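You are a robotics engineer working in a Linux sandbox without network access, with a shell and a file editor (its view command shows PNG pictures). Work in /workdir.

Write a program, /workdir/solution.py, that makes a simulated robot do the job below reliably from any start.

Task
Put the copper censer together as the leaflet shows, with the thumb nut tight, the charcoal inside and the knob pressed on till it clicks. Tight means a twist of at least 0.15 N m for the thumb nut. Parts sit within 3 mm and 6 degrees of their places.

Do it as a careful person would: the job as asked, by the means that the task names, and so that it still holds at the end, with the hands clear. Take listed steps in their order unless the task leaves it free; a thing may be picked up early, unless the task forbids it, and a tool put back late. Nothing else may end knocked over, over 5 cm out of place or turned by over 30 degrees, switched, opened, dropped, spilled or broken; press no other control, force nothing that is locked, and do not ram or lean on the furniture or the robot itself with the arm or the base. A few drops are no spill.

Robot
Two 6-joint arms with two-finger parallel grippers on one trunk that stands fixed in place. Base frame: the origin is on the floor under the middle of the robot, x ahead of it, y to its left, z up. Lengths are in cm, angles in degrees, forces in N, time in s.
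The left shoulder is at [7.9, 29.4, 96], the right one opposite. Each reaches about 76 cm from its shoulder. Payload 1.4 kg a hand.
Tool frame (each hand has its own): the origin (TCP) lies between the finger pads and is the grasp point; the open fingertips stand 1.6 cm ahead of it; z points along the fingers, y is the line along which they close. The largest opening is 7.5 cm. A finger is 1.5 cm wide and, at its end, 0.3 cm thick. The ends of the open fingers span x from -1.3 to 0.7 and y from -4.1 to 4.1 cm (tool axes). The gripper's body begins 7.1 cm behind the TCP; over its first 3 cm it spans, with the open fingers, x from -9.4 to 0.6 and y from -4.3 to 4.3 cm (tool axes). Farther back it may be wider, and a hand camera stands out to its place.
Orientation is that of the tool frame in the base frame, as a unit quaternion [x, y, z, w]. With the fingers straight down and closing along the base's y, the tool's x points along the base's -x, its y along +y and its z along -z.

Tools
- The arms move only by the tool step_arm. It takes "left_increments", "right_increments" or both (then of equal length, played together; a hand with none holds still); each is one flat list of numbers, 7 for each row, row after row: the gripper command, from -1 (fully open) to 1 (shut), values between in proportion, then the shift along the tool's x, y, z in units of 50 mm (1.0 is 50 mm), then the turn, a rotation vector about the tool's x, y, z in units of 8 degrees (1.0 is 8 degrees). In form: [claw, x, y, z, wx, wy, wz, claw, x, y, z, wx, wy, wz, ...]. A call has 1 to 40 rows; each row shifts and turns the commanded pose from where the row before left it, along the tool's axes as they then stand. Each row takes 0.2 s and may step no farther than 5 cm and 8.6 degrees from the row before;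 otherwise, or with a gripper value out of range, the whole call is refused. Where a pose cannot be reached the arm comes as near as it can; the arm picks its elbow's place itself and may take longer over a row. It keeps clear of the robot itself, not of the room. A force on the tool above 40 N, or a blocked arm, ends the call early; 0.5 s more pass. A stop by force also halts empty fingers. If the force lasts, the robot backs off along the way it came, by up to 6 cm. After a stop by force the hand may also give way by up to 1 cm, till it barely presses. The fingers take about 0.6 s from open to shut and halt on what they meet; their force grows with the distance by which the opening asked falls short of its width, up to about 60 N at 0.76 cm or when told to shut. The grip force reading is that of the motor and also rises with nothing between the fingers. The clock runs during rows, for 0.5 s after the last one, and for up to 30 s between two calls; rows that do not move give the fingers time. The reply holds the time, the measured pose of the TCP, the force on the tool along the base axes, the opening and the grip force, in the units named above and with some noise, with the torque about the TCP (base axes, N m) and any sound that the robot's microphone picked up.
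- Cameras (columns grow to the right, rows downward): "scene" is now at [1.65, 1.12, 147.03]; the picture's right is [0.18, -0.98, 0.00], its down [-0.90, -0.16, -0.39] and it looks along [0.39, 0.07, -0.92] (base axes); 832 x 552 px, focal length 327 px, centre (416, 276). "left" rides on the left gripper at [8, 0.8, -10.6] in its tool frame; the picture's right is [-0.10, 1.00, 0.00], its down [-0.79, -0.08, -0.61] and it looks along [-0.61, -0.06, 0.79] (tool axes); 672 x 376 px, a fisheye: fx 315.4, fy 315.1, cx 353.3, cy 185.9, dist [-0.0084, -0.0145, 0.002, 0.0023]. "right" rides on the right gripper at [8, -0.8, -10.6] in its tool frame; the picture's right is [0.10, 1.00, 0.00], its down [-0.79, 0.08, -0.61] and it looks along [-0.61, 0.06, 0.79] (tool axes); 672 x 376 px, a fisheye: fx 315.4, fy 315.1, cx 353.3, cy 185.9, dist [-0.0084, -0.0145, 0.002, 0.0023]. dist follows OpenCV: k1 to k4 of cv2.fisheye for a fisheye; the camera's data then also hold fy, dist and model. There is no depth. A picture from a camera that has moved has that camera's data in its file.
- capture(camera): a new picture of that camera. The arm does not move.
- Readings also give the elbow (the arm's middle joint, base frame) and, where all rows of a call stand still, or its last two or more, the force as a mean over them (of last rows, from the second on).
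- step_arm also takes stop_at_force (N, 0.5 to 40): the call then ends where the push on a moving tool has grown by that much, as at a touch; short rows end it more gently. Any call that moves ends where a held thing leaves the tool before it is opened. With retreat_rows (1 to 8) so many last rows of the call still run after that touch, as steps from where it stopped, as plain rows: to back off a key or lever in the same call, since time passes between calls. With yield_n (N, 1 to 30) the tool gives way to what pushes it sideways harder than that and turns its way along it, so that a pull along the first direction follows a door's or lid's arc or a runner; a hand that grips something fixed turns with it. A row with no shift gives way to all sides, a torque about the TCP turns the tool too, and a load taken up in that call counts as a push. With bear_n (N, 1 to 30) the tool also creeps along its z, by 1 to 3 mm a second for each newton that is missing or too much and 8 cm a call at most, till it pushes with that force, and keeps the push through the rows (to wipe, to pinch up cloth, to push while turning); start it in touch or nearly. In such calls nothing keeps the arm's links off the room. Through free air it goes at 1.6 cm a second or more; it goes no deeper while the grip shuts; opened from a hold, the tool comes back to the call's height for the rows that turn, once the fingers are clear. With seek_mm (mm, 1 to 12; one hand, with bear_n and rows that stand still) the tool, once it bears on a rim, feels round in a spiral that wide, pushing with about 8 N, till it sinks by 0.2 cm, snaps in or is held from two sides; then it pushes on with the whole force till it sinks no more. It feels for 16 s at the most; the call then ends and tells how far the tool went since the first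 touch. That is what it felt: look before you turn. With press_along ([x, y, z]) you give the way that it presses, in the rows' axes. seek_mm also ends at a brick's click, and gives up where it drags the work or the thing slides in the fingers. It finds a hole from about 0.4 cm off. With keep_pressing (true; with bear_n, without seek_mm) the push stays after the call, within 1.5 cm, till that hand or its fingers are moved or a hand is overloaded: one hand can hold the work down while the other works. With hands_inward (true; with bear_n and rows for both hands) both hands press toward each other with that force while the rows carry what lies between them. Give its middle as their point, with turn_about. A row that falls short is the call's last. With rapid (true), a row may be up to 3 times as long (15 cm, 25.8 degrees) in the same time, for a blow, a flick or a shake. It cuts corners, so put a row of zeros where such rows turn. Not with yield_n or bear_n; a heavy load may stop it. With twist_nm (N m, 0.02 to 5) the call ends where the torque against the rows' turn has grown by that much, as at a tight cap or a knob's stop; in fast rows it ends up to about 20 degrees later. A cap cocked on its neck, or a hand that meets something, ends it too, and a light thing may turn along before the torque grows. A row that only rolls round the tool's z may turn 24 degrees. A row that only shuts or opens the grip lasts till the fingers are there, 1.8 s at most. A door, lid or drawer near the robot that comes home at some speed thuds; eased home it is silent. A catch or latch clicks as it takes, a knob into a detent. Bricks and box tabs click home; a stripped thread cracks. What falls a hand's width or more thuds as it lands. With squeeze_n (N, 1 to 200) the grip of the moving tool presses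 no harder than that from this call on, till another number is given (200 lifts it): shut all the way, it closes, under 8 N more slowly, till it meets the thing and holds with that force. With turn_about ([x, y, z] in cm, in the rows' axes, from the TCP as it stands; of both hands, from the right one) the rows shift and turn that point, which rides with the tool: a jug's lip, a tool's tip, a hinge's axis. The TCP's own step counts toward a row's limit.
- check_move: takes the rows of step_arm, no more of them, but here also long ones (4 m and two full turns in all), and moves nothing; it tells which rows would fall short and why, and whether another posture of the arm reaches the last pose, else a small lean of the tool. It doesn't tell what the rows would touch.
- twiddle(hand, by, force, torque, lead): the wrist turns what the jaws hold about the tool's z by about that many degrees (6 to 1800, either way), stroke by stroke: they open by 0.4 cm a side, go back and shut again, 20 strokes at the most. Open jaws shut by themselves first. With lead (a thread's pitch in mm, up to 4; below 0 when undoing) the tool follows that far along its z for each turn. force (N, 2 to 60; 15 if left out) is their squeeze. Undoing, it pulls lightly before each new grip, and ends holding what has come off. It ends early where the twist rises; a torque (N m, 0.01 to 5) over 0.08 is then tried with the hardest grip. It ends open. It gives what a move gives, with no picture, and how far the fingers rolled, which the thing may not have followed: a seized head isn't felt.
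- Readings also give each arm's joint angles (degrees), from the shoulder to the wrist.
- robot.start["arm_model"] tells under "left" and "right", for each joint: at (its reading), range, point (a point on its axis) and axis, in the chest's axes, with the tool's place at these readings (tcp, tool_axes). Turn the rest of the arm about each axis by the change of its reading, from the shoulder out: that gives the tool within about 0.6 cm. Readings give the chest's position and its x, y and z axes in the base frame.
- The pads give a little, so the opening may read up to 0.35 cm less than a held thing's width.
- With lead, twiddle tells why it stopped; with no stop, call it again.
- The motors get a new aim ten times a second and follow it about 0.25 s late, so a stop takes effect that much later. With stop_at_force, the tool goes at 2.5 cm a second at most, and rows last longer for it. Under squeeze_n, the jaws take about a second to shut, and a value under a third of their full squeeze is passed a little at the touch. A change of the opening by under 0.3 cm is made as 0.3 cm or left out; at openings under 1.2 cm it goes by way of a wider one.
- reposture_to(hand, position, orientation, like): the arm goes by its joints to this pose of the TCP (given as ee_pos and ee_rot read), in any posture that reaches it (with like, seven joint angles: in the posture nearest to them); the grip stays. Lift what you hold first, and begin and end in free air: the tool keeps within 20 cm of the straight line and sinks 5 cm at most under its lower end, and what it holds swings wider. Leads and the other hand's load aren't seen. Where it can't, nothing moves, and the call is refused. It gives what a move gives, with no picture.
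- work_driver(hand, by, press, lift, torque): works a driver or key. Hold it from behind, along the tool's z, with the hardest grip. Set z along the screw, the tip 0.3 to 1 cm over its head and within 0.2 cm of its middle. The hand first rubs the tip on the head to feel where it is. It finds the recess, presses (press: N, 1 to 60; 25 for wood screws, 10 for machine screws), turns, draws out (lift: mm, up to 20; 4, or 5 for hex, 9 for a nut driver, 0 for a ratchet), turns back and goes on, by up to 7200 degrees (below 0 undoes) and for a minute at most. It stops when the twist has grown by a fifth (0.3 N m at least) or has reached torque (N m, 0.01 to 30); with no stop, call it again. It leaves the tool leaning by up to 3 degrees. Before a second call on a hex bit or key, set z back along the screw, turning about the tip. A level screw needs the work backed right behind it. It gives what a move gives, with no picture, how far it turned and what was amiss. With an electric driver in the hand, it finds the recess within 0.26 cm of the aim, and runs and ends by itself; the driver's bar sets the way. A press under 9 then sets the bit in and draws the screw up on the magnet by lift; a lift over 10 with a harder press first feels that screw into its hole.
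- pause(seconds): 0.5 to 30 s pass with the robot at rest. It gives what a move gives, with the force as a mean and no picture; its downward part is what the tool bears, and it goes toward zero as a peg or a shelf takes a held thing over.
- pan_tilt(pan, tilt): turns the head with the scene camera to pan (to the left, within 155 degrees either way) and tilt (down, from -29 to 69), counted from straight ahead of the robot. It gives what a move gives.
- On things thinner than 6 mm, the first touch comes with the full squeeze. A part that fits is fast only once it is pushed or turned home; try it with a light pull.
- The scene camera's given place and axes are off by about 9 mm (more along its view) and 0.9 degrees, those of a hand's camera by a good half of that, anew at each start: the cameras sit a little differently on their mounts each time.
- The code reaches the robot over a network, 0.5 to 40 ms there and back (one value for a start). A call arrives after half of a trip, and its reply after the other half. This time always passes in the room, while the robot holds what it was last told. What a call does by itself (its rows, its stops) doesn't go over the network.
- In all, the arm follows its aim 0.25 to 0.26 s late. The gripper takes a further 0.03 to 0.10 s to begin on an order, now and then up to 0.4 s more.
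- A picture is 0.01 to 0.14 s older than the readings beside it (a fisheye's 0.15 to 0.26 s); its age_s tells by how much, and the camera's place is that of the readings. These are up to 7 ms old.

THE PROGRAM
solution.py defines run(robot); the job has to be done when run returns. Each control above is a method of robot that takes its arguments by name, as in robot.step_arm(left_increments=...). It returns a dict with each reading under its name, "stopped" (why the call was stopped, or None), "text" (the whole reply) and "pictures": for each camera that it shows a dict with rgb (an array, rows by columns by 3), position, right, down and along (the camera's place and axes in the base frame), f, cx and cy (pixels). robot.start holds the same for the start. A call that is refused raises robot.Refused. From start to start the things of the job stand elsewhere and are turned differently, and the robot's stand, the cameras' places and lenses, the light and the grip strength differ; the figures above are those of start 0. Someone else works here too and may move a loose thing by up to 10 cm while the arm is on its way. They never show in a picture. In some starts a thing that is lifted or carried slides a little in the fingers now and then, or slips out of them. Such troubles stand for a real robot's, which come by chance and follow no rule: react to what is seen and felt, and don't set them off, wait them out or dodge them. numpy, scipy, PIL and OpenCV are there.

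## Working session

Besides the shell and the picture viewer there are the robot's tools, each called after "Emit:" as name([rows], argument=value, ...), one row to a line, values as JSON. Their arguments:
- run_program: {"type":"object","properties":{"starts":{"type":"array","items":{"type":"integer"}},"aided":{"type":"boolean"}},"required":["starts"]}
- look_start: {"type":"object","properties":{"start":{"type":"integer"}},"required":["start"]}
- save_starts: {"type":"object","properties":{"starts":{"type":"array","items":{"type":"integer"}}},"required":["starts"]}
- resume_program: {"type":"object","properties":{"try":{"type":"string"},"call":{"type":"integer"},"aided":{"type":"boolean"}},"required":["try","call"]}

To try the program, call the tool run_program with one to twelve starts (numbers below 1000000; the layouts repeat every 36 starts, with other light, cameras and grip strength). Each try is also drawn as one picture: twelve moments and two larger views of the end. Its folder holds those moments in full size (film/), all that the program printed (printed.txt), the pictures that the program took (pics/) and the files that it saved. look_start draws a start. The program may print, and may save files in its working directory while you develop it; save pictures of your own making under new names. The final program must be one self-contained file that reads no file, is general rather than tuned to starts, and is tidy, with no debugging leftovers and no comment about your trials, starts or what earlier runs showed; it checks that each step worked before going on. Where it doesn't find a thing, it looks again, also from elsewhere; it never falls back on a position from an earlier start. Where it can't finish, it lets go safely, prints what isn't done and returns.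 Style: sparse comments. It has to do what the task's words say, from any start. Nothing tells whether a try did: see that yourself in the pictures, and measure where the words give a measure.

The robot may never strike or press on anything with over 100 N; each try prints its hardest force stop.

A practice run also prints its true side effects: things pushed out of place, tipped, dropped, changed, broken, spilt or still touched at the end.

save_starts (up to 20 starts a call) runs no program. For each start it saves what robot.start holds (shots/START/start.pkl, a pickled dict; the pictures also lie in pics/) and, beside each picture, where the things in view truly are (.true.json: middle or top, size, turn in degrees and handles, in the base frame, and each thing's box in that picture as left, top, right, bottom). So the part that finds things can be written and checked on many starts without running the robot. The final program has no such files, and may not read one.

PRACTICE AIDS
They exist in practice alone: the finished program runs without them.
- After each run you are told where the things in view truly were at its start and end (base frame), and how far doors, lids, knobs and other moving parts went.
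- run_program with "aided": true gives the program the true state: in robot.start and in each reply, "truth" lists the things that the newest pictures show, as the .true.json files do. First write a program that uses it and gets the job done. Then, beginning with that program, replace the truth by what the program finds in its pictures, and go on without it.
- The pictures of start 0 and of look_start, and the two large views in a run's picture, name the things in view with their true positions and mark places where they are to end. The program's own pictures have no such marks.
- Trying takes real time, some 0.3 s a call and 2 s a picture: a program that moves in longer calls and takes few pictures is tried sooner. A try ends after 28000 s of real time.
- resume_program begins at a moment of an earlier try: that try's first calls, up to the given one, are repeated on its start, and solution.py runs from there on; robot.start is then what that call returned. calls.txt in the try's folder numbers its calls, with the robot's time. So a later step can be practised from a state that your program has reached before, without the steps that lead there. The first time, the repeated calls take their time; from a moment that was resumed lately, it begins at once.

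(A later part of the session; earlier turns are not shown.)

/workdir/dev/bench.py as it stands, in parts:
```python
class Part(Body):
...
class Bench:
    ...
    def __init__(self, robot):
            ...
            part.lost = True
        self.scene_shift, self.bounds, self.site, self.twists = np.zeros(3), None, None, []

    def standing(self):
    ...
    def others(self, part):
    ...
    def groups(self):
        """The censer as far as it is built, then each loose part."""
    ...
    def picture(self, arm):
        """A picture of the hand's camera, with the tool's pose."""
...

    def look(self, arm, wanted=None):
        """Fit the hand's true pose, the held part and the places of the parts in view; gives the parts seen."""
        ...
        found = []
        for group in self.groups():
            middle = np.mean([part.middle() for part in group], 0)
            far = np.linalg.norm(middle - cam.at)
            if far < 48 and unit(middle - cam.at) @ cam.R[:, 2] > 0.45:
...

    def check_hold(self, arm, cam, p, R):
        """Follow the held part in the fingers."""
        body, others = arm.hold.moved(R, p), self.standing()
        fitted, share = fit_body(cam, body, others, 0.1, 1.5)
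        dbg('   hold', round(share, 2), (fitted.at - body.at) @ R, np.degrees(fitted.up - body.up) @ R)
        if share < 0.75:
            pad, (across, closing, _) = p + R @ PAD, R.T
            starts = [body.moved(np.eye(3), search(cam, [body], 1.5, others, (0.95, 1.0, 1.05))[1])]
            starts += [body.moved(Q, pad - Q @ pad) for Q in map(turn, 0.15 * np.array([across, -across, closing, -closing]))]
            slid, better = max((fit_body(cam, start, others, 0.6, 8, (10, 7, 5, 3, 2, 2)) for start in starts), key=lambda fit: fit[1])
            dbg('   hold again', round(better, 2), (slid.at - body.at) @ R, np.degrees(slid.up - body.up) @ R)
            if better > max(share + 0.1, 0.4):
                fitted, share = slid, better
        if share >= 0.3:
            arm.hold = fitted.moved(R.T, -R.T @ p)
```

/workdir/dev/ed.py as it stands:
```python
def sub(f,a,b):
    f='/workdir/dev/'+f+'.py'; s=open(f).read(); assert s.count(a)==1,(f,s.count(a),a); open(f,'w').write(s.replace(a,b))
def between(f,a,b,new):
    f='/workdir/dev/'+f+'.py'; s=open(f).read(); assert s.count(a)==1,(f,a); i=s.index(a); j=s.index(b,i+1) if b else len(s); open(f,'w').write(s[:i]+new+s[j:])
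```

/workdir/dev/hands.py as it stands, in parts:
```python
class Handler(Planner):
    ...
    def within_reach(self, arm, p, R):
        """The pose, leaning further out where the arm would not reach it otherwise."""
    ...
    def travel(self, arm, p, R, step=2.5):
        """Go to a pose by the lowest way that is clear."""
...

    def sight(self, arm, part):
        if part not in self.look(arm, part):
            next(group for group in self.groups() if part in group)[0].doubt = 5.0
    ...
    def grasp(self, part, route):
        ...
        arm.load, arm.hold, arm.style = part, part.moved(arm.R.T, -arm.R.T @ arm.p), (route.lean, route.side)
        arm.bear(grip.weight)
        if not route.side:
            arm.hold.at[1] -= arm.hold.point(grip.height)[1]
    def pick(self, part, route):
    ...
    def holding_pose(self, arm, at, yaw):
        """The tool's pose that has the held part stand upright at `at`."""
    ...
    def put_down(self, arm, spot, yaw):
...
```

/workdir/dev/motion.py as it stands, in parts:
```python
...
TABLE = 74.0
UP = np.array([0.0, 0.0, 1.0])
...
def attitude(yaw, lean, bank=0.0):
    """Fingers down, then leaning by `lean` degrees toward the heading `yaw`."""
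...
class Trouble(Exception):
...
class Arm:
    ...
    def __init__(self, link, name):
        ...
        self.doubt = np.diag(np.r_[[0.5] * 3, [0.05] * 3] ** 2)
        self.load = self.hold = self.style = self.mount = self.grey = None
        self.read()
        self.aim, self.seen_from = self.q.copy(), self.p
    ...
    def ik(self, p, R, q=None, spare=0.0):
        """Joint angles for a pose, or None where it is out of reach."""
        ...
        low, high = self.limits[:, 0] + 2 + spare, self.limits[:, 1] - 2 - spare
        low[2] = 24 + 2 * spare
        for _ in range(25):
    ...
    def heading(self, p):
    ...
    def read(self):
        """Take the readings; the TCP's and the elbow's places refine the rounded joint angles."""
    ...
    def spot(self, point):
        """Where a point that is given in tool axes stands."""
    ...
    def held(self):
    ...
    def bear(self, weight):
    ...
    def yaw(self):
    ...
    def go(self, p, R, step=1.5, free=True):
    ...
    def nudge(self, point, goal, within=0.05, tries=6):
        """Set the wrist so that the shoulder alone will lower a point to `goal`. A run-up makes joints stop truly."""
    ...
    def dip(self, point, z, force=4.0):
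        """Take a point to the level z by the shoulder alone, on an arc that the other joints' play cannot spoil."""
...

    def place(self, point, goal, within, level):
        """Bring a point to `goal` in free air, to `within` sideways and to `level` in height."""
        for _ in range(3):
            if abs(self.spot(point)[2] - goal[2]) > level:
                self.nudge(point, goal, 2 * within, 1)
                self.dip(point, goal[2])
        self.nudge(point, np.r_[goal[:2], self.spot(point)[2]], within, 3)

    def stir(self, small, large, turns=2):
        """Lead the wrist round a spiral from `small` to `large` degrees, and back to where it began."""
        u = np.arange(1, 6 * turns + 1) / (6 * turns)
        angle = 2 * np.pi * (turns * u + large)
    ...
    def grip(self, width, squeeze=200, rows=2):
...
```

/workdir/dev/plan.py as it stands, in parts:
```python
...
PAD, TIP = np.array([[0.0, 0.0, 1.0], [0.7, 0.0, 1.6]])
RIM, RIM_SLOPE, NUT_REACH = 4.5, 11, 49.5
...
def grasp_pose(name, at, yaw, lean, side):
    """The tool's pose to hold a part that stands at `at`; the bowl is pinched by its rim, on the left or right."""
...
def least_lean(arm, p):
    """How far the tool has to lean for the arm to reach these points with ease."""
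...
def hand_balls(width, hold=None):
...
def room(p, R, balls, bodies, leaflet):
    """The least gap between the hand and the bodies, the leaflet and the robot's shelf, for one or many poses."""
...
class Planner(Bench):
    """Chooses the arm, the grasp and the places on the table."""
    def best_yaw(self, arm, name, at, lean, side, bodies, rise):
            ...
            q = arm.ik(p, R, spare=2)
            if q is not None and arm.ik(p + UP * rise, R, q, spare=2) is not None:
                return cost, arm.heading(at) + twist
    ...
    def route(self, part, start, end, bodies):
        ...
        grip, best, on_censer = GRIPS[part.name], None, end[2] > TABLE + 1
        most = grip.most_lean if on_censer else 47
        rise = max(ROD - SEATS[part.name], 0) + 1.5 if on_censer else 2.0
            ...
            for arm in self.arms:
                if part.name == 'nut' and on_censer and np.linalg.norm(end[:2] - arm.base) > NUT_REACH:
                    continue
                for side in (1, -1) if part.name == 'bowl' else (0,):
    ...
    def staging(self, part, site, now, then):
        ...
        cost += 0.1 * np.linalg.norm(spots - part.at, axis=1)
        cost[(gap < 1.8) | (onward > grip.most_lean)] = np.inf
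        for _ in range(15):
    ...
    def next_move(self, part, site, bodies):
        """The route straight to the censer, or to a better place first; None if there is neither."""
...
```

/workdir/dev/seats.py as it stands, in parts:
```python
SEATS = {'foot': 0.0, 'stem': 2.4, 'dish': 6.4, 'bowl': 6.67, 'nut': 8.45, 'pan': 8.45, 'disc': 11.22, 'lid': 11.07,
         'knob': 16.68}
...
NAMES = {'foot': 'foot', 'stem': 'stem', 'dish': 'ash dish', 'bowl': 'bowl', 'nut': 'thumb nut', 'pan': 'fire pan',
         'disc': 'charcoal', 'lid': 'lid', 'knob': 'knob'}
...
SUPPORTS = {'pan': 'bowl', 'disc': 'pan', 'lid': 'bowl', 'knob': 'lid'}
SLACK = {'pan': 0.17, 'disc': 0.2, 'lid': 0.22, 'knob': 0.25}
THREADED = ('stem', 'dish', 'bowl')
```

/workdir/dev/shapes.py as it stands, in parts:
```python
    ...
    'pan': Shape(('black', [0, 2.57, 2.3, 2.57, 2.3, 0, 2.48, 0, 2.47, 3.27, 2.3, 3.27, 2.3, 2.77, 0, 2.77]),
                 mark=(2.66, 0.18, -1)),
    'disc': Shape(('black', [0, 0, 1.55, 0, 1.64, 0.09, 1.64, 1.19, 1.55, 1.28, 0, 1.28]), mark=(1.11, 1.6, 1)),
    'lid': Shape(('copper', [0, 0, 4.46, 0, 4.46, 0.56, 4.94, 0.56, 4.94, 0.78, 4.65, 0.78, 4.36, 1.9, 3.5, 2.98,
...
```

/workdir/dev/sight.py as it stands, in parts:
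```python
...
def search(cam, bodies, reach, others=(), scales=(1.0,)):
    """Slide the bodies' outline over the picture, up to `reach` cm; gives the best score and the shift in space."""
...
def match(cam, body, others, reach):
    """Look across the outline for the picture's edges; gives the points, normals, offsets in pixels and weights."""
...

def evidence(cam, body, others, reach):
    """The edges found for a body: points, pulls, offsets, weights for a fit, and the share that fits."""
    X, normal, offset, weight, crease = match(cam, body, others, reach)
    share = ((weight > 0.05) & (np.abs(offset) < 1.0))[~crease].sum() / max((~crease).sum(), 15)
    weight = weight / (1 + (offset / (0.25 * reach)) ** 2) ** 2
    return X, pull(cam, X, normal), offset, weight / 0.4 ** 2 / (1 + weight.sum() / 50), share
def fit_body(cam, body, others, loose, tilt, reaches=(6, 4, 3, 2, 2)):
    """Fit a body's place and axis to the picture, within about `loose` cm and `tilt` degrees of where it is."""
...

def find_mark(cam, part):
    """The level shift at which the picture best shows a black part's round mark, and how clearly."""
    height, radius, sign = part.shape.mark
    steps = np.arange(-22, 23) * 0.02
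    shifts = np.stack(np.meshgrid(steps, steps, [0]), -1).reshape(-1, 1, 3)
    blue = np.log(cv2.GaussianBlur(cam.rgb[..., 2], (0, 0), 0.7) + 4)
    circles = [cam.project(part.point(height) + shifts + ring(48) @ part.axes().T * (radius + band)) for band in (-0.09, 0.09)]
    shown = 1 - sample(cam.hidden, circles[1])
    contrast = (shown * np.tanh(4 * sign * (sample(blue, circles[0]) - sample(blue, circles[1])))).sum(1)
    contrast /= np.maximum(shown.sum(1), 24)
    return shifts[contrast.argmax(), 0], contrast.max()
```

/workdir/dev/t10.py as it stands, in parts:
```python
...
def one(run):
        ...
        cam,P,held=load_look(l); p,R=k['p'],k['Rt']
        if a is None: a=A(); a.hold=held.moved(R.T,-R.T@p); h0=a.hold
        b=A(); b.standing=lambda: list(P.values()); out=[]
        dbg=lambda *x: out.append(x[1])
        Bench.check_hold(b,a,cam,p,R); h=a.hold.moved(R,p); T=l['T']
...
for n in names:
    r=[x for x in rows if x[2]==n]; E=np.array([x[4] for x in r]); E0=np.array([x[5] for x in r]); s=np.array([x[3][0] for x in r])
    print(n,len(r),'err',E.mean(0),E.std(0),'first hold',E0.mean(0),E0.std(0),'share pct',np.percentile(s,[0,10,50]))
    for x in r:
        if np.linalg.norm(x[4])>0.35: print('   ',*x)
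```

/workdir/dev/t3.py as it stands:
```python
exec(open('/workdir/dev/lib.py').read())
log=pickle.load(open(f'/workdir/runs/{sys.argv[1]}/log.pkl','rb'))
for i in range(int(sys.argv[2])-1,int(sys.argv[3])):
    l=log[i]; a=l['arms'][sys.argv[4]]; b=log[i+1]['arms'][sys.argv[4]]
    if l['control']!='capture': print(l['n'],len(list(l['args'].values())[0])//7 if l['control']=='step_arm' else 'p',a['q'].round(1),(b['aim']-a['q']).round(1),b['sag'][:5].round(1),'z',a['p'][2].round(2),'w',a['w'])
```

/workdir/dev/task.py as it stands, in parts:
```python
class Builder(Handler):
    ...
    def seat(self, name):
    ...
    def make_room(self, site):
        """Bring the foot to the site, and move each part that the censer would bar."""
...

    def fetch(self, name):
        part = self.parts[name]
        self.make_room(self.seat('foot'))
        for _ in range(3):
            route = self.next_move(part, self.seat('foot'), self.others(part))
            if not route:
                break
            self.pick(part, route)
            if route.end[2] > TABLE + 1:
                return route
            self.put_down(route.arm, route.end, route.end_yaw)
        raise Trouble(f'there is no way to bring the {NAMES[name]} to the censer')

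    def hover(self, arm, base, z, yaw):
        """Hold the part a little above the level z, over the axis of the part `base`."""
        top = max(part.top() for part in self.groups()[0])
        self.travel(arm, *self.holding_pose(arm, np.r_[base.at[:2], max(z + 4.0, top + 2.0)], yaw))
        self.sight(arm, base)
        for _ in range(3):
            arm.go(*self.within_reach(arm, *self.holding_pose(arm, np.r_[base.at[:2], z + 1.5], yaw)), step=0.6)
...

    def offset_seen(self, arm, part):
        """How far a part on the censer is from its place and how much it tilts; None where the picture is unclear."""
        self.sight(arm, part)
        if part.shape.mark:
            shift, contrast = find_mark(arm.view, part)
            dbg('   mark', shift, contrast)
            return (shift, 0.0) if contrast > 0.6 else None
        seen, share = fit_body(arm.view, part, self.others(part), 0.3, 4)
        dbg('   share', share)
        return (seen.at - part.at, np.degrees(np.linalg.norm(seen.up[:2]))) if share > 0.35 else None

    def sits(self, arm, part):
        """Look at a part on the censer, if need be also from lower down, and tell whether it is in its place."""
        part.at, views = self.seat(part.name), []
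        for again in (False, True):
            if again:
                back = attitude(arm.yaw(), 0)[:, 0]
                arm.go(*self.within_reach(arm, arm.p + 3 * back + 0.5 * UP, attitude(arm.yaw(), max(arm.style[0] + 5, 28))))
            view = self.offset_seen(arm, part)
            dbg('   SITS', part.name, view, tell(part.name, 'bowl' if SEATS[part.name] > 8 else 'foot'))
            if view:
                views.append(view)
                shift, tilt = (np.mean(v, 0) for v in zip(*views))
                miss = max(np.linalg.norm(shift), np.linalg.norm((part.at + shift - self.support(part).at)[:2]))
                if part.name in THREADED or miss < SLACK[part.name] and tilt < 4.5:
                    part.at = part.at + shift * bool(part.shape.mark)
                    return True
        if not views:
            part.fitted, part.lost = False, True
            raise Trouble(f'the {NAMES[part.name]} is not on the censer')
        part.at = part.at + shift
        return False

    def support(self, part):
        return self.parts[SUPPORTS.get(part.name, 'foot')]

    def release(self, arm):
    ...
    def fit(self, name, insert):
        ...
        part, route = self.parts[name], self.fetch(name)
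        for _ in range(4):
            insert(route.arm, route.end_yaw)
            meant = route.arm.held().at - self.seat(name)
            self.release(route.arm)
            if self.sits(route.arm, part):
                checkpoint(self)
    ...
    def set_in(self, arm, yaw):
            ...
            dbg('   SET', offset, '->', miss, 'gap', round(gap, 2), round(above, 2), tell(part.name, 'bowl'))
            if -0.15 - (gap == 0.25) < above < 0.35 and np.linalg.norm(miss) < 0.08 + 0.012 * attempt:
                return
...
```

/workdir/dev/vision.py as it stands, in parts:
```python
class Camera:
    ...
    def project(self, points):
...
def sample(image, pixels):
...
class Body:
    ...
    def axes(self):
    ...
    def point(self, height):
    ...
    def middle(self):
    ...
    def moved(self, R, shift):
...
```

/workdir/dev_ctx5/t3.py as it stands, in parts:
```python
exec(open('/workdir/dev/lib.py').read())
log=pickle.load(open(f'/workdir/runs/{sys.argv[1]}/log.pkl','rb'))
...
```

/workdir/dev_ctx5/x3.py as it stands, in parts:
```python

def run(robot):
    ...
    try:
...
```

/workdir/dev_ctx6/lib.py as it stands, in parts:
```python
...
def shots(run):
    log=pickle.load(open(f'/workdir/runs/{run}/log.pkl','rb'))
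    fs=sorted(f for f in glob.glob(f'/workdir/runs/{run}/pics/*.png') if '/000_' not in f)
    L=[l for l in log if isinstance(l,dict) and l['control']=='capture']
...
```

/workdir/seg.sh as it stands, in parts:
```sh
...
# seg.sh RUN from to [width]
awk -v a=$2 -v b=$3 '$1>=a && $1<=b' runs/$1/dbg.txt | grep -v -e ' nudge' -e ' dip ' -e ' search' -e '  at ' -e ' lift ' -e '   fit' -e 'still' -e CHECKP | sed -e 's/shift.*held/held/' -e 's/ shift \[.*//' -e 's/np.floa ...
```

```bash
cd /workdir && ./seg.sh 032_start172 773 821 170 | tail -22;  ./seg.sh 032_start171 800 826 170; ./seg.sh 032_start167 8 22 170
```

```text
783    miss [0.12 0.02 0.03]
784    width 1.59 moved [ 0.12  0.04 -0.05]
787    hold 0.96 [ 0.04 -0.01  0.03] [-0.08  0.    0.03]
787 LOOK right p [ 48.69 -21.76  82.5 ] held lid at [ 48.93 -21.7   76.67] up [-0.54 -0.32] tilt 0.6/1 err [ 0.5  -0.92 -0.1 ] rel-foot est [  3.73 -21.7 ] err [ 1.   -0.
787 travel right [45.05 -0.11 95.46] z 94.50212656638753 margin 0.5 22
790    hold 0.87 [ 0.01  0.   -0.  ] [ 0.06 -0.05 -0.02]
790 LOOK right p [44.53 -0.02 95.35] held lid at [44.65  0.03 89.51] up [0.26 0.32] tilt 0.4/0 err [-0.04 -0.85  0.04] rel-foot est [-1.07 -0.06] err [-0.05 -0.04]
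793    hold 0.88 [-0. -0. -0.] [-0.04 -0.02  0.01]
793 LOOK right p [45.6  -0.19 92.77] held lid at [45.69 -0.19 86.93] up [0.56 0.77] tilt 1.0/1 err [ 0.13 -0.94  0.07] rel-foot est [-0.08 -0.15] err [ 0.05 -0.01]
793    over [-0.08 -0.15 -0.2 ]
800    peck [0. 0.] -> [0.05 0.08] -0.42
802    hold 0.92 [-0.02  0.    0.01] [ 0.27  0.07 -0.09]
802 LOOK right p [45.72  0.06 91.06] held lid at [45.72  0.   85.22] up [1.31 1.44] tilt 1.9/1 err [-0.   -0.92 -0.05] rel-foot est [-0.   -0.03] err [-0.03 -0.04]
802    MISS [-0.   -0.03 -0.41] TRUE lid off [0.1 0.1] z 0.20 tilt 1 rel 227 base yaw -21
808 LOOK right p [45.71  0.17 94.27]
808    share 0.8641975308641975
808    SITS lid (array([-0.  , -0.  ,  0.01]), (0.0960381858352186)) TRUE lid off [0.1 0. ] z -0.01 tilt 0 rel 227 base yaw -21
808 STEP press the knob on 1405 104
808 RETRY there is no way to bring the knob to the censer
812 travel right [ 20. -50. 100.] z 96.36112844557582 margin 0.7 24
815 RETRY there is no way to bring the knob to the censer
821 RETRY there is no way to bring the knob to the censer
800    hold 0.92 [-0.01  0.    0.  ] [ 0.11  0.06 -0.05]
800 LOOK right p [47.65  1.03 81.72] held lid at [48.08  1.44 76.01] up [ 0.49 -0.58] tilt 0.8/1 err [0.   0.01 0.04] rel-foot est [  2.27 -38.05] err [-0.11 -0.08]
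801    lower [ 0.05 -0.15  0.01]
803    hold 0.91 [ 0.   -0.01 -0.01] [-0.07 -0.04  0.03]
803 LOOK right p [47.86  0.85 79.74] held lid at [48.34  1.22 74.04] up [ 0.07 -0.19] tilt 0.2/0 err [ 0.14 -0.09 -0.03] rel-foot est [  2.42 -38.09] err [-0.08 -0.  ]
810 LOOK right p [48.53  1.19 83.31]
810 PICK lid (15, 0, (-34.223903750989095), (13.210347531246022), array([46.02, 39.39, 85.07])) left
810 travel right [ 20. -50. 100.] z 85.30537151225863 margin 0.8 24
811 travel left [48.21  1.29 85.74] z 85.73592582628908 margin 3.0 34
814 LOOK left p [48.5   0.86 85.62]
817 LOOK left p [48.53  1.68 82.35]
817 RETRY the lid is not where it was
821 travel left [ 20.  50. 100.] z 86.43318013387155 margin 1.9 24
824 found lid [42.79 -3.82 74.  ] [0.39 0.38]
824 PICK lid (15, 0, (-42.59358769043346), (13.210347531246022), array([46.02, 39.39, 85.07])) left
824 travel left [42.6  -3.64 85.74] z 85.73592582628908 margin 2.9 35
8 travel right [39.5 -7.7 93. ] z 93.0 margin 4.7 29
11 LOOK right p [38.19 -7.77 93.16]
11 bounds ((32.54636602617066), array([-27.31,  34.66]), array([ 64.05, -27.31,  20.69])) [0.05 1.07 0.  ]
11 STEP stand the foot within reach 36 5
11 site [39.64  4.28 74.  ]
11 PICK foot (15, 0, (-33.22764706338781), (-37.40508925868068), array([39.64,  4.28, 74.  ])) left
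11 travel right [ 20. -50. 100.] z 93.15960423626858 margin 6.5 22
12 travel left [47.5   2.81 88.56] z 88.55592582628907 margin 3.0 33
15 LOOK left p [47.47  2.3  88.46]
15 RETRY the foot is not where it was
19 travel left [ 20.  50. 100.] z 88.53975475328193 margin 1.6 22
22 found foot [37.96  0.93 74.  ] [-0.14 -1.47]
22 site [37.96  0.93 74.  ]
22 STEP put the stem on the rod 69 12
22 PICK stem (15, 0, (4.003270619859588), (-42.28975477523866), array([37.96,  0.93, 76.4 ])) left
22 travel left [36.92 32.16 83.24] z 83.23592582628906 margin 3.2 18
```

```bash
cd /workdir && grep -e bounds -e site -e PICK -e found runs/032_start172/dbg.txt | sed -e 's/np.float64//g' -e 's/array//g' | cut -c1-150; cat > dev/t13.py <<'E'
exec(open('/workdir/dev/lib.py').read())
def from_ckpt(run,n=None):
    f=sorted(glob.glob(f'/workdir/runs/{run}/ckpt*.pkl'))[-1] if n is None else f'/workdir/runs/{run}/ckpt{n:03d}.pkl'
    d=pickle.load(open(f,'rb'))
    class R: start=pickle.load(open(f'/workdir/shots/{int(run.split("start")[1])%36}/start.pkl','rb'))
    B=Planner(R); B.__dict__.update(d['B'])
    for n,v in d['parts'].items(): B.parts[n].__dict__.update(v)
    for a,v in zip(B.arms,d['arms']): a.__dict__.update(v)
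    return B
if __name__=='__main__':
    B=from_ckpt('032_start172'); k=B.parts['knob']; print(k.at,B.bounds,B.parts['foot'].at)
    for arm in B.arms:
        for lean in (18,26,34,42,47):
            out=[]
            for tw in (0,25,-25,40,-40,60,-60):
                p,R=grasp_pose('knob',k.at,arm.heading(k.at)+tw,lean,0)
                out.append(f"{room(p+UP*[[0],[5]],R,hand_balls(4.6),B.others(k),B.bounds[2]).min():.1f}{'' if arm.ik(p,R,spare=2) is not None else 'x'}")
            print(arm.name,lean,least_lean(arm,p+UP*2),out)
E
python3 dev/t13.py
```

```text
4 found foot [45.45  3.25 74.  ] [-0.05  0.25]
4 found lid [ 48.38 -21.33  74.  ] [ 0.28 -0.53]
4 found bowl [58.45 23.75 74.  ] [-0.35  0.05]
4 found dish [47.06 22.29 74.  ] [-0.34 -0.21]
4 found pan [62.13  1.68 74.  ] [-0.07 -0.02]
4 found stem [48.33 30.49 74.  ] [-0.47 -0.21]
4 found disc [54.65 -9.87 74.  ] [-0.15 -0.27]
4 found nut [47.71 16.   74.  ] [-0.39 -0.2 ]
4 found knob [61.52  8.46 74.  ] [-0.28 -0.24]
11 bounds ((36.73906535004354), ([-26.88,  31.28]), ([ 69.74, -18.13,  29.87])) [ 0.24 -0.61  0.  ]
11 site [43.83 -1.29 74.  ]
11 PICK foot (15, 0, (-35.02153607640866), (-39.60054294377249), ([43.83, -1.29, 74.  ])) left
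42 PICK stem (15, 0, (0.562012282397184), (-39.00961231852116), ([44.08, -0.84, 76.4 ])) left
52 found stem [54.15 31.62 74.  ] [-0.25 -0.78]
52 PICK stem (15, 0, (1.915220644141803), (-39.00961231852116), ([44.08, -0.84, 76.4 ])) left
102 PICK dish (15, 0, (-22.897505446552437), (-38.95398950196139), ([44.12, -0.81, 80.4 ])) left
162 PICK bowl (19, 1, (-6.919106898053476), (-39.06381944075297), ([44.08, -0.9 , 80.67])) left
212 PICK nut (10, 0, (-12.662516931221141), (-38.93737528755428), ([44.17, -0.83, 82.45])) left
222 found nut [47.92 15.29 74.  ] [-0.18 -0.91]
222 PICK nut (10, 0, (-19.349814438217233), (-38.61220148713317), ([44.25, -0.54, 82.45])) left
368 PICK pan (39, 0, (-39.003507146407685), (-17.8920519371829), ([53.72, 14.6 , 74.  ])) left
398 PICK pan (15, 0, (-18.06207932992448), (-36.9962326246478), ([45.9 , -0.05, 82.45])) left
458 PICK pan (15, 0, (-36.9962326246478), (-36.9962326246478), ([45.9 , -0.05, 82.45])) left
531 PICK pan (15, 0, (-36.9962326246478), (-36.9962326246478), ([45.9 , -0.05, 82.45])) left
598 PICK pan (15, 0, (-36.9962326246478), (-36.9962326246478), ([45.9 , -0.05, 82.45])) left
633 PICK disc (15, 0, (21.73300873835977), (37.026170831911855), ([45.75, -0.01, 85.22])) right
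694 PICK disc (15, 0, (37.026170831911855), (37.026170831911855), ([45.75, -0.01, 85.22])) right
738 PICK disc (15, 0, (37.026170831911855), (37.026170831911855), ([45.75, -0.01, 85.22])) right
773 PICK lid (19, 0, (11.311788556748956), (37.01104490120266), ([45.89,  0.08, 85.07])) right
[61.2   8.51 74.  ] (np.float64(36.73906535004354), array([-26.88,  31.28]), array([ 69.74, -18.13,  29.87])) [45.73  0.11 74.  ]
left 18 32 ['5.3x', '0.1x', '5.2x', '-2.2x', '5.5x', '-2.2x', '5.7x']
left 26 31 ['5.5', '-0.3', '6.2', '-3.2', '5.9', '-3.1x', '5.6x']
left 34 31 ['5.6', '-0.6', '6.3', '-3.9', '5.9', '-3.8', '5.6']
left 42 31 ['5.4', '-0.7', '6.2', '-4.3', '5.9', '-4.2', '5.6']
left 47 31 ['5.1', '-1.1', '6.2', '-4.5', '5.9', '-4.4', '5.6']
right 18 53 ['-2.5x', '1.4x', '-1.0x', '4.6x', '1.9x', '5.6x', '5.4x']
right 26 53 ['-3.6x', '1.2x', '-1.6x', '4.7x', '1.7x', '5.6x', '6.3x']
right 34 53 ['-4.4x', '1.1x', '-2.0x', '4.8x', '1.6x', '5.6x', '6.2x']
right 42 53 ['-4.9x', '1.0x', '-2.3x', '4.6x', '1.6x', '5.3x', '5.7x']
right 47 52 ['-5.1', '0.5x', '-2.3x', '4.4x', '1.1x', '4.8x', '5.4x']
```

```bash
cd /workdir && python3 - <<'E'
exec(open('/workdir/dev/ed.py').read())
between('bench',"    def check_hold(",None,'''    def check_hold(self, arm, cam, p, R):
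        """Fit the held part in the fingers. After the first look, only a clearly better fit counts as a slide."""
        body, others = arm.hold.moved(R, p), self.standing()
        if body.shape.mark and body.at[2] < TABLE + SEATS[arm.load.name] + 3.5 and \\
                np.linalg.norm((body.at - self.parts['foot'].at)[:2]) < 5:
            return
        points = max((~match(cam, body, others, 2)[4]).sum(), 15)

        def score(fit):
            return on_edges(*match(cam, fit, others, 2)[2:]) / points

        best, near = body, fit_body(cam, body, others, 0.1, 1.5)[0]
        dbg('   hold', round(score(body), 2), round(score(near), 2), (near.at - body.at) @ R, np.degrees(near.up - body.up) @ R)
        if score(near) > max(score(body) + 0.25 * arm.hold_seen, 0.35):
            best = near
        if score(near) < 0.7:
            pad, (across, closing, _) = p + R @ PAD, R.T
            starts = [body.moved(np.eye(3), search(cam, [body], 1.2, others, (0.95, 1.0, 1.05))[1])]
            starts += [body.moved(Q, pad - Q @ pad) for Q in map(turn, 0.15 * np.array([across, -across, closing, -closing]))]
            slid = max((fit_body(cam, start, others, 0.6, 8, (10, 7, 5, 3, 2, 2))[0] for start in starts), key=score)
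            dbg('   hold again', round(score(slid), 2), (slid.at - body.at) @ R, np.degrees(slid.up - body.up) @ R)
            if score(slid) > max(score(near) + 0.15, 0.55):
                best = slid
        arm.hold, arm.hold_seen = best.moved(R.T, -R.T @ p), True
''')
sub('sight',"""    share = ((weight > 0.05) & (np.abs(offset) < 1.0))[~crease].sum() / max((~crease).sum(), 15)
""","""    share = on_edges(offset, weight, crease) / max((~crease).sum(), 15)
""")
sub('sight',"def evidence(",'''def on_edges(offset, weight, crease):
    """How many points of an outline lie on an edge of the picture."""
    return ((weight > 0.05) & (np.abs(offset) < 1.0) & ~crease).sum()


def evidence(''')
sub('motion',"        self.load = self.hold = self.style = self.mount = self.grey = None\n","        self.load = self.hold = self.hold_seen = self.style = self.mount = self.grey = self.view = None\n")
sub('hands',"        arm.bear(grip.weight)\n","        arm.hold_seen = False\n        arm.bear(grip.weight)\n")
sub('t10',"a.hold=held.moved(R.T,-R.T@p); h0=a.hold","a.hold=held.moved(R.T,-R.T@p); h0=a.hold; a.hold_seen=False; a.load=Part(n,held.at)")
sub('t10',"b.standing=lambda: list(P.values());","b.standing=lambda: list(P.values()); b.parts=dict(P,foot=P.get('foot',Part('foot',[0,0,0])));")
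sub('t10',"out.append(x[1])","out.append([float(v) for v in x[1:3] if np.ndim(v)==0])")
sub('t10',"s=np.array([x[3][0] for x in r])","s=np.array([x[3][0][0] for x in r if x[3]])")
sub('t10',"if np.linalg.norm(x[4])>0.35:","if np.linalg.norm(x[4])>0.4 or np.linalg.norm(x[4]-x[5])>0.3:")
E
time python3 dev/t10.py '03[12]_start*' pan,disc,stem,dish,bowl,nut,lid,knob > /tmp/o.txt; grep -v '^  ' /tmp/o.txt; grep '^  ' /tmp/o.txt | awk '{k=$1$3; c[k]++; if(c[k]<3) print}' | cut -c1-170
```

```text
pan 335 err [-0.01 -0.02 -0.04] [0.08 0.05 0.22] first hold [ 0.01 -0.01 -0.04] [0.07 0.05 0.06] share pct [0.   0.02 0.77]
disc 114 err [-0.05  0.   -0.06] [0.36 0.05 0.11] first hold [ 0.01  0.   -0.06] [0.08 0.05 0.06] share pct [0.11 0.48 0.97]
stem 102 err [-0.12 -0.    0.07] [0.07 0.04 0.06] first hold [-0.13 -0.    0.07] [0.08 0.05 0.07] share pct [0.37 0.56 0.92]
dish 113 err [-0.06 -0.01  0.08] [0.1  0.06 0.09] first hold [ 0.02 -0.02  0.01] [0.09 0.06 0.16] share pct [0.   0.26 0.68]
bowl 110 err [ 0.01 -0.06 -0.09] [0.17 0.11 0.11] first hold [ 0.02  0.03 -0.16] [0.19 0.23 0.18] share pct [0.   0.19 0.52]
nut 52 err [ 0.08 -0.01 -0.1 ] [0.09 0.05 0.06] first hold [ 0.07 -0.   -0.1 ] [0.09 0.04 0.06] share pct [0.   0.27 0.81]
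lid 85 err [-0.01 -0.02  0.05] [0.09 0.06 0.13] first hold [-0.02 -0.01  0.06] [0.1  0.06 0.14] share pct [0.   0.38 0.82]
knob 66 err [-0.06 -0.04  0.03] [0.09 0.09 0.06] first hold [-0.03 -0.04  0.  ] [0.09 0.09 0.08] share pct [0.   0.22 0.9 ]
    032_start168 1566 pan [[0.19, 0.31], [1.17]] [ 0.28  0.06 -1.9 ] [ 0.12  0.09 -0.13] 0.8 0 3.412315465320166
    032_start168 1569 pan [] [ 0.29 -0.02 -1.98] [ 0.11  0.   -0.21] 0.8 1 -0.06694298466412008
    032_start168 1636 disc [[0.11, 0.29], [0.98]] [-1.88  0.07  0.48] [ 0.05  0.09 -0.02] 16.5 1 4.143916076302771
    032_start168 1639 disc [] [-1.86  0.02  0.4 ] [ 0.07  0.05 -0.11] 16.8 2 1.267103584005751
    031_start139 134 dish [[0.1, 0.8]] [-0.41  0.01  0.4 ] [-0.3   0.02  0.56] 1.6 4 4.512267795295463
    031_start139 140 dish [[0.78, 0.79]] [-0.32  0.09  0.33] [-0.2   0.1   0.49] 1.4 3 4.243357484352961
    032_start159 149 dish [[0.13, 0.87]] [-0.12 -0.07  0.01] [ 0.11 -0.07 -0.39] 0.1 0 0.022060268498071522
    032_start163 112 dish [[0.1, 0.89]] [-0.1   0.03  0.1 ] [ 0.02  0.03 -0.22] 0.8 0 0.108315040613709
    032_start170 138 dish [[0.06, 0.73]] [ 0.19 -0.   -0.14] [ 0.22 -0.01 -0.53] 1.0 0 -0.13232665933150578
    031_start113 167 bowl [[0.54, 0.54], [0.62]] [ 0.83 -0.26 -0.23] [ 0.89 -0.27 -0.21] 1.4 0 7.316808761091638
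    031_start113 170 bowl [[0.59, 0.59], [0.69]] [ 0.49 -0.25 -0.28] [ 0.56 -0.25 -0.25] 0.4 1 3.8737899608451745
    031_start117 174 bowl [[0.11, 0.63], [0.62]] [-0.17 -0.06  0.01] [ 0.02  0.22 -0.27] 3.1 3 0.16335304960094454
    031_start119 156 bowl [[0.61, 0.59], [0.62]] [ 0.41 -0.17 -0.15] [ 0.33  0.38 -0.76] 7.5 9 7.317524201278703
    031_start119 159 bowl [[0.61, 0.57], [0.63]] [ 0.38 -0.15 -0.09] [ 0.28  0.43 -0.67] 3.8 5 4.267270099363346
    031_start121 209 bowl [[0.23, 0.67], [0.61]] [-0.04 -0.03  0.02] [ 0.08  0.13 -0.26] 2.9 3 0.17458857390055194
    031_start124 167 bowl [[0.61, 0.69], [0.69]] [ 0.06 -0.14 -0.38] [ 0.42  0.6  -0.5 ] 7.1 7 6.089856143151183
    031_start124 170 bowl [[0.63, 0.65], [0.67]] [ 0.   -0.1  -0.21] [ 0.38  0.63 -0.32] 3.6 3 4.449803380922306
    032_start152 225 bowl [[0.13, 0.66], [0.65]] [-0.06 -0.11 -0.04] [ 0.05  0.05 -0.33] 3.5 3 0.11398804598478485
    032_start156 167 bowl [[0.52, 0.68], [0.7]] [-0.01 -0.32 -0.32] [-0.06 -0.25 -0.25] 1.5 1 6.431515173843723
    032_start167 139 bowl [[0.07, 0.4], [0.65]] [ 0.2 -0.1 -0.1] [ 0.11  0.18 -0.27] 3.6 4 0.0528966390665051
    031_start114 578 lid [[0.16, 0.9]] [-0.04 -0.05 -0.01] [-0.27 -0.06  0.3 ] 2.4 2 1.3847881353587965
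    032_start168 1848 lid [[0.01, 0.01], [0.06]] [0.1  0.04 0.49] [0.1  0.04 0.49] 0.3 2 4.286165629892487
    032_start168 1851 lid [[0.01, 0.03], [0.12]] [-0.21  0.12  0.54] [-0.21  0.12  0.54] 0.8 2 2.531164709541592
    031_start124 597 knob [[0.6, 0.69], [1.06]] [-0.1  -0.03  0.03] [-0.06 -0.06 -0.38] 37.3 41 2.7558461794616207
real	1m33.489s
user	2m30.096s
sys	0m1.717s
```

```bash
cd /workdir && ./seg.sh 032_start168 1797 1869 200 | grep -v travel | cut -c1-200 | head -60; python3 dev/looks.py 032_start168 1815,1837,1845,1848 280,50,1080,750 2 0.7
```

```text
1797 LOOK right p [44.53 -2.41 89.84]
1797    mark [-0.16  0.06  0.  ] 0.9321871
1797    SITS disc (array([-0.16,  0.06,  0.  ]), 0.0) TRUE disc off [-0.1  0. ] z -0.06 tilt 0 rel 63 base yaw 5
1797 STEP put the lid on 2963 193
1797 PICK lid (19, 0, (7.123186371126473), (35.43815370814986), array([44.58, -2.54, 85.07])) right
1800 LOOK right p [ 59.48 -23.64  86.79]
1803 LOOK right p [ 58.89 -22.74  82.62]
1807 LOOK right p [ 59.54 -22.47  80.41]
1807    miss [-0.21 -0.15  0.57]
1816    miss [ 0.03 -0.06  1.63]
1817    width 0.0 moved [ 0.08 -0.06  1.62]
1817 RETRY the fingers missed the lid
1824 PICK lid (23, 0, (8.112978003573263), (35.43815370814986), array([44.58, -2.54, 85.07])) right
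1828 LOOK right p [ 60.76 -22.31  85.66]
1831 LOOK right p [ 59.64 -22.42  84.09]
1834 LOOK right p [ 59.4  -22.43  79.48]
1834    miss [ 0.19 -0.13 -0.34]
1840    miss [ 0.01 -0.06 -0.14]
1841    width 1.62 moved [-0.18 -0.17 -0.15]
1845    hold 0.88 [-0.08  0.02 -0.04] [-0.06 -0.07  0.02]
1845 LOOK right p [ 58.91 -22.48  81.28] held lid at [ 59.51 -22.37  75.67] up [ 0.59 -0.01] tilt 0.6/1 err [0.14 0.43 0.1 ] rel-foot est [ 14.93 -19.82] err [0.06 0.67]
1848    hold 0.83 [0.29 0.03 0.44] [-0.37 -0.47  0.14]
1848 LOOK right p [44.14 -2.61 94.96] held lid at [44.52 -2.25 88.84] up [ 0.89 -0.08] tilt 0.9/2 err [-0.03 -0.45 -0.02] rel-foot est [0.02 0.55] err [-0.03  0.05]
1851    hold 0.92 [ 0.01 -0.    0.01] [-0.23  0.04  0.09]
1851 LOOK right p [43.66 -3.31 93.21] held lid at [44.12 -3.02 87.07] up [0.35 0.64] tilt 0.7/2 err [ 0.04 -0.68  0.01] rel-foot est [-0.72 -0.11] err [-0.3  -0.08]
1851    over [-0.72 -0.11 -0.06]
1854    hold 0.9 [-0.01  0.    0.  ] [ 0.16 -0.01 -0.06]
1854 LOOK right p [44.34 -3.43 93.57] held lid at [44.77 -3.04 87.45] up [ 0.6  -0.39] tilt 0.7/1 err [ 0.   -0.56  0.08] rel-foot est [ 0.18 -0.21] err [-0.09 -0.03]
1854    over [ 0.18 -0.21  0.32]
1859    peck [0. 0.] -> [0.04 0.04] -0.2
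1860    stirred [-0.17 -0.02 -0.34]
1862    hold 0.8 [-0.18 -0.04  0.04] [ 2.31  0.42 -0.86]
1862 LOOK right p [44.22 -3.23 91.45] held lid at [44.59 -2.81 85.33] up [ 0.54 -1.09] tilt 1.2/1 err [-0.08 -0.57  0.17] rel-foot est [-0.01 -0.07] err [-0.18 -0.13]
1862    MISS [-0.01 -0.07 -0.3 ] TRUE lid off [0.1 0. ] z 0.10 tilt 1 rel 291 base yaw 5
1869 LOOK right p [44.44 -3.04 94.41]
1869    share 0.88
1869    SITS lid (array([0.  , 0.  , 0.01]), (0.4116764289060639)) TRUE lid off [0.1 0. ] z -0.01 tilt 0 rel 291 base yaw 5
1869 STEP press the knob on 3043 198
1869 PICK knob (10, 0, (-15.912937752346942), (-28.41218859290291), array([39.64, 11.82, 74.  ])) leftTraceback (most recent call last):
  File "/workdir/dev/looks.py", line 7, in <module>
    im=Image.open(f'/workdir/runs/{run}/look{int(n):03d}.jpg')
    fp = builtins.open(filename, "rb")
FileNotFoundError: [Errno 2] No such file or directory: '/workdir/runs/032_start168/look1815.jpg'
```

```bash
cd /workdir && sed -i "s|fs=sorted(f for f in glob.glob(f'/workdir/runs/{run}/pics/\*.png') if '/000_' not in f)|fs=sorted((f for f in glob.glob(f'/workdir/runs/{run}/pics/*.png') if '/000_' not in f),key=lambda f:int(f.split('/')[-1].split('_')[0]))|" dev/lib.py && awk '$1>=1807 && $1<=1816' runs/032_start168/dbg.txt | grep -e nudge -e dip | cut -c1-150; python3 dev/t3.py 032_start168 1803 1816 right; grep -h -B1 ' width' runs/032*/dbg.txt | grep miss | tr -d '[]' | awk '{z=$5; a=sqrt($3*$3+$4*$4); n++; if(z>0.3||z<-0.3) bz++; if(a>0.25) ba++; if (z>0.45||z<-0.45||a>0.4) print}END{print n,bz,ba}'; ./seg.sh 032_start171 722 738 150
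```

```text
1808       nudge [-0.95 -0.  ] -> [ 0.85 -0.79] stiff [1.05 0.91]
1809       dip -0.5581398181545438 aim-q 0.4178682219799157 sag -0.4518293694682824 play 2.179778124074115
1810       nudge [ 0.88 -1.04] -> [ 0.78 -0.18] stiff [1.25 0.92]
1811       dip 0.31396574579460435 aim-q -2.9556700195605856 sag -0.4518293694682824 play 2.190856335943281
1812       nudge [ 0.87 -0.  ] -> [-0.66 -0.21] stiff [1.06 0.92]
1813       dip 1.1987975952444287 aim-q -3.2443966152978163 sag -0.888183145791847 play 2.179627440399528
1814       nudge [ 0.44 -0.  ] -> [-0.74  0.01] stiff [1.33 0.92]
1815       nudge [-0.74  0.  ] -> [-0.54 -0.1 ] stiff [0.98 0.92]
1816       nudge [-0.54 -0.  ] -> [-0.21 -0.13] stiff [0.62 0.92]
1804 7 [ 8.  73.6 27.8 64.6 92.6  3.1] [-0.7  1.2  0.3 -1.1 -1.4 -1.6] [-1.2 -0.9  1.1 -1.2 -0.9] z 80.31 w 3.96
1805 p [ 8.1 73.6 27.3 64.3 92.6  3.1] [-0.7  1.2  0.8 -0.8 -1.4 -1.6] [-1.2 -0.9  1.1 -1.2 -0.9] z 80.53 w 3.96
1806 p [ 8.1 73.7 27.3 64.3 92.6  3.1] [-0.8  1.2  0.8 -0.8 -1.4 -1.6] [-1.2 -0.9  1.1 -1.2 -0.9] z 80.51 w 3.96
1808 8 [ 8.  73.  28.7 61.7 92.6  3.1] [-1.1 -0.2 -0.3  1.1 -0.9 -0.8] [-1.2 -0.5  0.1 -0.4 -0.9] z 80.5 w 3.96
1809 4 [ 7.9 75.  27.2 62.6 92.6  3.1] [-1.1  0.4  1.6 -1.3 -0.9 -0.8] [-1.2 -0.5  0.1 -0.4 -0.9] z 79.28 w 3.96
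1810 8 [ 7.8 74.9 27.2 62.7 91.5  3.1] [-1.1 -0.3  0.1  1.4 -0.1 -0.8] [-1.2 -0.5  0.1 -0.  -0.9] z 79.4 w 3.96
1811 4 [ 7.8 74.7 25.9 63.4 91.4  3.2] [-1.2 -3.   1.5 -0.8 -0.8 -0.9] [-1.2 -0.5  0.1 -0.  -0.9] z 80.15 w 3.96
1812 8 [ 7.7 75.3 25.8 65.  91.4  3.2] [-1.2 -1.1  0.2  0.4 -0.9 -0.8] [-1.2 -0.9  0.1 -0.4 -0.9] z 79.56 w 3.96
1813 3 [ 7.8 75.2 22.8 66.6 91.4  3.2] [-1.2 -3.2  3.2 -1.9 -0.9 -0.8] [-1.2 -0.9  0.1 -0.4 -0.9] z 81.04 w 3.96
1814 8 [ 7.8 73.3 25.7 66.  91.4  3.2] [-1.2  1.1 -2.8  1.7 -0.9 -0.8] [-1.2  0.5 -1.9  0.1 -0.9] z 81.46 w 3.96
1815 8 [ 7.8 74.1 24.4 66.6 91.4  3.2] [-1.2 -0.3 -0.6  0.  -0.9 -0.9] [-1.2 -0.1 -1.  -0.5 -0.9] z 81.32 w 3.96
1816 8 [ 7.8 74.9 22.5 67.4 91.4  3.2] [-1.2 -0.9  1.  -0.9 -0.9 -0.8] [-1.2 -0.7  0.4 -1.1 -0.9] z 81.47 w 3.96
1816    miss  0.03 -0.06  1.63
735    miss  0.29 -0.38  0.54
155 3 2
722 LOOK left p [46.04 39.1  88.97]
722    mark [-0.04 -0.06  0.  ] 0.9996175
722    SITS pan (array([-0.04, -0.06,  0.  ]), 0.0) TRUE pan off [-0.1  0. ] z 0.01 tilt 0 rel 359 base yaw -179
722 STEP lay the charcoal on the pan 1275 77
722 PICK disc (15, 0, (-15.71977366426082), (12.931708099132214), array([45.98, 39.18, 85.22])) left
722 travel left [45.64 -4.27 80.55] z 90.54592582628906 margin 0.7 37
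725 LOOK left p [45.47 -4.33 79.89]
728 LOOK left p [45.88 -4.37 77.56]
732 LOOK left p [45.83 -4.24 76.48]
732    miss [ 0.06 -0.29  0.21]
735    miss [ 0.29 -0.38  0.54]
736    width 0.0 moved [ 0.16 -0.05  0.66]
736 RETRY the fingers missed the charcoal
```

```bash
cd /workdir && cat > dev/t14.py <<'E'
exec(open('/workdir/dev/lib.py').read())
rows=[]
for run in sorted(glob.glob('/workdir/runs/032_start*')):
    log=pickle.load(open(run+'/log.pkl','rb'))
    for x in open(run+'/dbg.txt'):
        if ' nudge ' in x:
            n=int(x.split()[0]); l=log[n-1]; a=[k for k in l['args'] if 'incr' in k][0].split('_')[0]
            q0,q1=log[n-2]['arms'][a]['q'],l['arms'][a]['q']
            v=x.split('->')[1].split(']')[0].replace('[','').split()
            rows.append((q0[2],abs(q1[1]-q0[1]),abs(q1[2]-q0[2]),abs(float(v[0])),abs(float(v[1]))))
r=np.array(rows)
for lo,hi in ((0,30),(30,35),(35,40),(40,45),(45,50),(50,60),(60,80),(80,130)):
    m=r[(r[:,0]>=lo)&(r[:,0]<hi)]
    if len(m): print(lo,hi,len(m),'mean',m[:,1:].mean(0),'p90',np.percentile(m[:,1:],90,0))
E
python3 dev/t14.py
```

```text
0 30 6 mean [0.83 1.27 0.63 0.24] p90 [1.38 2.44 0.81 0.5 ]
30 35 5 mean [0.31 0.73 0.22 0.14] p90 [0.48 1.04 0.24 0.24]
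35 40 12 mean [0.1  0.36 0.23 0.15] p90 [0.24 0.73 0.54 0.23]
40 45 15 mean [0.14 0.31 0.3  0.15] p90 [0.33 0.6  0.49 0.41]
45 50 47 mean [0.07 0.15 0.33 0.23] p90 [0.15 0.39 0.64 0.58]
50 60 182 mean [0.06 0.11 0.21 0.14] p90 [0.13 0.24 0.51 0.35]
60 80 505 mean [0.04 0.07 0.21 0.14] p90 [0.1  0.17 0.47 0.3 ]
80 130 449 mean [0.04 0.04 0.21 0.16] p90 [0.09 0.08 0.47 0.35]
```

```bash
cd /workdir && python3 - <<'E'
exec(open('/workdir/dev/ed.py').read())
sub('motion',"low[2] = 24 + 2 * spare","low[2] = 24 + 6 * spare")
sub('plan',"arm.ik(p + UP * rise, R, q, spare=2)","arm.ik(p + UP * rise, R, q, spare=1)")
sub('plan',"most = grip.most_lean if on_censer else 47","most = grip.most_lean + self.leeway if on_censer else 47")
sub('plan',"(onward > grip.most_lean)]","(onward > grip.most_lean + self.leeway)]")
sub('bench',"self.scene_shift, self.bounds, self.site, self.twists = np.zeros(3), None, None, []","self.scene_shift, self.bounds, self.leeway, self.twists = np.zeros(3), None, 0, []")
sub('bench',"def look(self, arm, wanted=None):","def look(self, arm, wanted=None, ignored=None):")
sub('bench',"""        for group in self.groups():
            middle""","""        for group in self.groups():
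            group = [part for part in group if part is not ignored]
            middle""")
sub('bench',"            if score(slid) > max(score(near) + 0.15, 0.55):","            if score(slid) > max(score(near) + 0.15, 0.55) and np.linalg.norm(slid.middle() - body.middle()) < 1.6:")
sub('hands',"""    def sight(self, arm, part):
        if part not in self.look(arm, part):""","""    def sight(self, arm, part, ignored=None):
        if part not in self.look(arm, part, ignored):""")
between('motion',"    def place(self","    def stir(self",'''    def place(self, point, goal, within, level):
        """Bring a point to `goal` in free air, to `within` sideways and to `level` in height."""
        for _ in range(4):
            miss = self.spot(point) - goal
            if abs(miss[2]) > level:
                self.nudge(point, goal, 2 * within, 1)
                self.dip(point, goal[2])
            elif np.linalg.norm(miss[:2]) > within:
                self.nudge(point, goal + UP * miss[2], 0.7 * within, 2)

''')
between('sight',"def find_mark(",None,'''def find_mark(cam, part):
    """The level shift at which the picture best shows a black part's round mark, and how clearly."""
    height, radius, sign, reach = part.shape.mark
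    steps = np.arange(-reach, reach, 0.025)
    shifts = np.stack(np.meshgrid(steps, steps, [0]), -1).reshape(-1, 1, 3)
    shifts = shifts[np.linalg.norm(shifts[:, 0], axis=1) < reach]
    blue = np.log(cv2.GaussianBlur(cam.rgb[..., 2], (0, 0), 0.7) + 4)
    circles = [cam.project(part.point(height) + shifts + ring(48) @ part.axes().T * (radius + band)) for band in (-0.09, 0.09)]
    shown = 1 - sample(cam.hidden, circles[1])
    contrast = (shown * np.tanh(4 * sign * (sample(blue, circles[0]) - sample(blue, circles[1])))).sum(1)
    contrast /= np.maximum(shown.sum(1), 24)
    best = contrast > contrast.max() - 0.01
    return np.median(shifts[best, 0], 0), contrast.max()
''')
sub('shapes',"mark=(2.66, 0.18, -1)","mark=(2.7, 0.18, -1, 0.4)")
sub('shapes',"mark=(1.11, 1.6, 1)","mark=(1.11, 1.6, 1, 1.0)")
between('task',"    def offset_seen(self","    def support(self",'''    def offset_seen(self, arm, part):
        """How far a part on the censer is from its place and how much it tilts; None where the picture is unclear."""
        self.sight(arm, self.parts['foot'], part if part.shape.mark else None)
        seen, share = fit_body(arm.view, part, self.others(part), (0.5, 0.5, 0.02) if part.shape.mark else 0.3,
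                               0.2 if part.shape.mark else 4, (10, 6, 4, 3, 2, 2))
        dbg('   share', share, seen.at - part.at)
        if part.shape.mark:
            seen = seen if part.name == 'pan' and share > 0.35 else part
            shift, contrast = find_mark(arm.view, seen)
            dbg('   mark', shift, contrast)
            return (seen.at + shift - part.at, 0.0) if contrast > 0.6 else None
        return (seen.at - part.at, np.degrees(np.linalg.norm(seen.up[:2]))) if share > 0.35 else None

    def sits(self, arm, part, slack=0.0):
        """Look at a part on the censer, if need be also from lower down, and tell whether it is in its place."""
        part.at, views = self.seat(part.name), []
        for again in (False, True):
            if again:
                back = attitude(arm.yaw(), 0)[:, 0]
                arm.go(*self.within_reach(arm, arm.p + 3 * back + 0.5 * UP, attitude(arm.yaw(), max(arm.style[0] + 5, 28))))
            view = self.offset_seen(arm, part)
            dbg('   SITS', part.name, view, tell(part.name, 'bowl' if SEATS[part.name] > 8 else 'foot'))
            if view:
                views.append(view)
                shift, tilt = (np.mean(v, 0) for v in zip(*views))
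                miss = max(np.linalg.norm(shift), np.linalg.norm((part.at + shift - self.support(part).at)[:2]))
                if part.name in THREADED or miss < SLACK[part.name] + slack and tilt < 4.5:
                    part.at = part.at + shift * bool(part.shape.mark)
                    return True
        if not views:
            part.fitted, part.lost = False, True
            raise Trouble(f'the {NAMES[part.name]} is not on the censer')
        part.at = part.at + shift
        return False

''')
sub('task',"""        for _ in range(4):
            insert(route.arm, route.end_yaw)""","""        for attempt in range(5):
            insert(route.arm, route.end_yaw)""")
sub('task',"if self.sits(route.arm, part):","if self.sits(route.arm, part, 0.015 * attempt):")
sub('task',"0.08 + 0.012 * attempt","0.1 + 0.012 * attempt")
sub('seats',"'disc': 0.2,","'disc': 0.19,")
sub('task',"""        self.travel(arm, *self.holding_pose(arm, np.r_[base.at[:2], max(z + 4.0, top + 2.0)], yaw))
        self.sight(arm, base)
""","""        if np.linalg.norm((arm.held().at - base.at)[:2]) > 1.2 or arm.held().at[2] < z:
            self.travel(arm, *self.holding_pose(arm, np.r_[base.at[:2], max(z + 4.0, top + 2.0)], yaw))
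            self.sight(arm, base)
""")
between('task',"    def fetch(self","    def hover(self",'''    def fetch(self, name):
        """Take a part up for the censer, if need be by way of a place on the table; the hand leans more only if it must."""
        part, self.leeway = self.parts[name], 0
        self.make_room(self.seat('foot'))
        for _ in range(6):
            route = self.next_move(part, self.seat('foot'), self.others(part))
            if not route:
                self.leeway += 5
                continue
            self.pick(part, route)
            if route.end[2] > TABLE + 1:
                return route
            self.put_down(route.arm, route.end, route.end_yaw)
        raise Trouble(f'there is no way to bring the {NAMES[name]} to the censer')

''')
sub('plan',"> NUT_REACH:\n                    continue","> NUT_REACH + self.leeway / 10:\n                    continue")
E
./build.sh x3.py; (timeout 570 python3 dev/plantest.py $(seq 0 17) > /tmp/a.txt & timeout 570 python3 dev/plantest.py $(seq 18 35) > /tmp/b.txt; wait); cat /tmp/a.txt /tmp/b.txt | grep -e FAIL -e '>.*>' -e 'c[0-9][0-9][0-9][0-9]' | cut -c1-200
```

```text
7 fr44? [ 50. -31.] d44 c635 [foot r15] [disc r15/-25] stem r15 dish r43>r15 FAIL bowl 33s
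10 fr41? [ 46. -14.] d43 c307 stem r15 dish l15>r19 bowl l23>r27 nut r10 pan r15 disc r15 lid r35/-12>r15 knob r14 12s
24 fr41? [47. -5.] d48 c388 [foot r15] stem r15 dish l23 bowl l27 nut l38>r14 pan r15 disc r35>r15 lid r19 knob l10>r18 10s
28 fr40? [46.  3.] d48 c295 stem l15 dish l15/-12 bowl l19 nut l10 pan l39/-12>l15 disc r19 lid r23 knob l30>l18 18s
31 fr44? [50. 12.] d47 c580 [foot l15] stem l15 dish l15 bowl l31>l15 nut r10>l14 pan r15>l15 disc r15>l15 lid r43>l23 knob l47/40>l14 13s
33 fr39? [45. -7.] d45 c439 [lid r15] [foot l19] stem l31>r15 dish l23 bowl l27 nut l22>r10 pan r15 disc r31/40>r15 lid r15 knob l10>r14 26s
```

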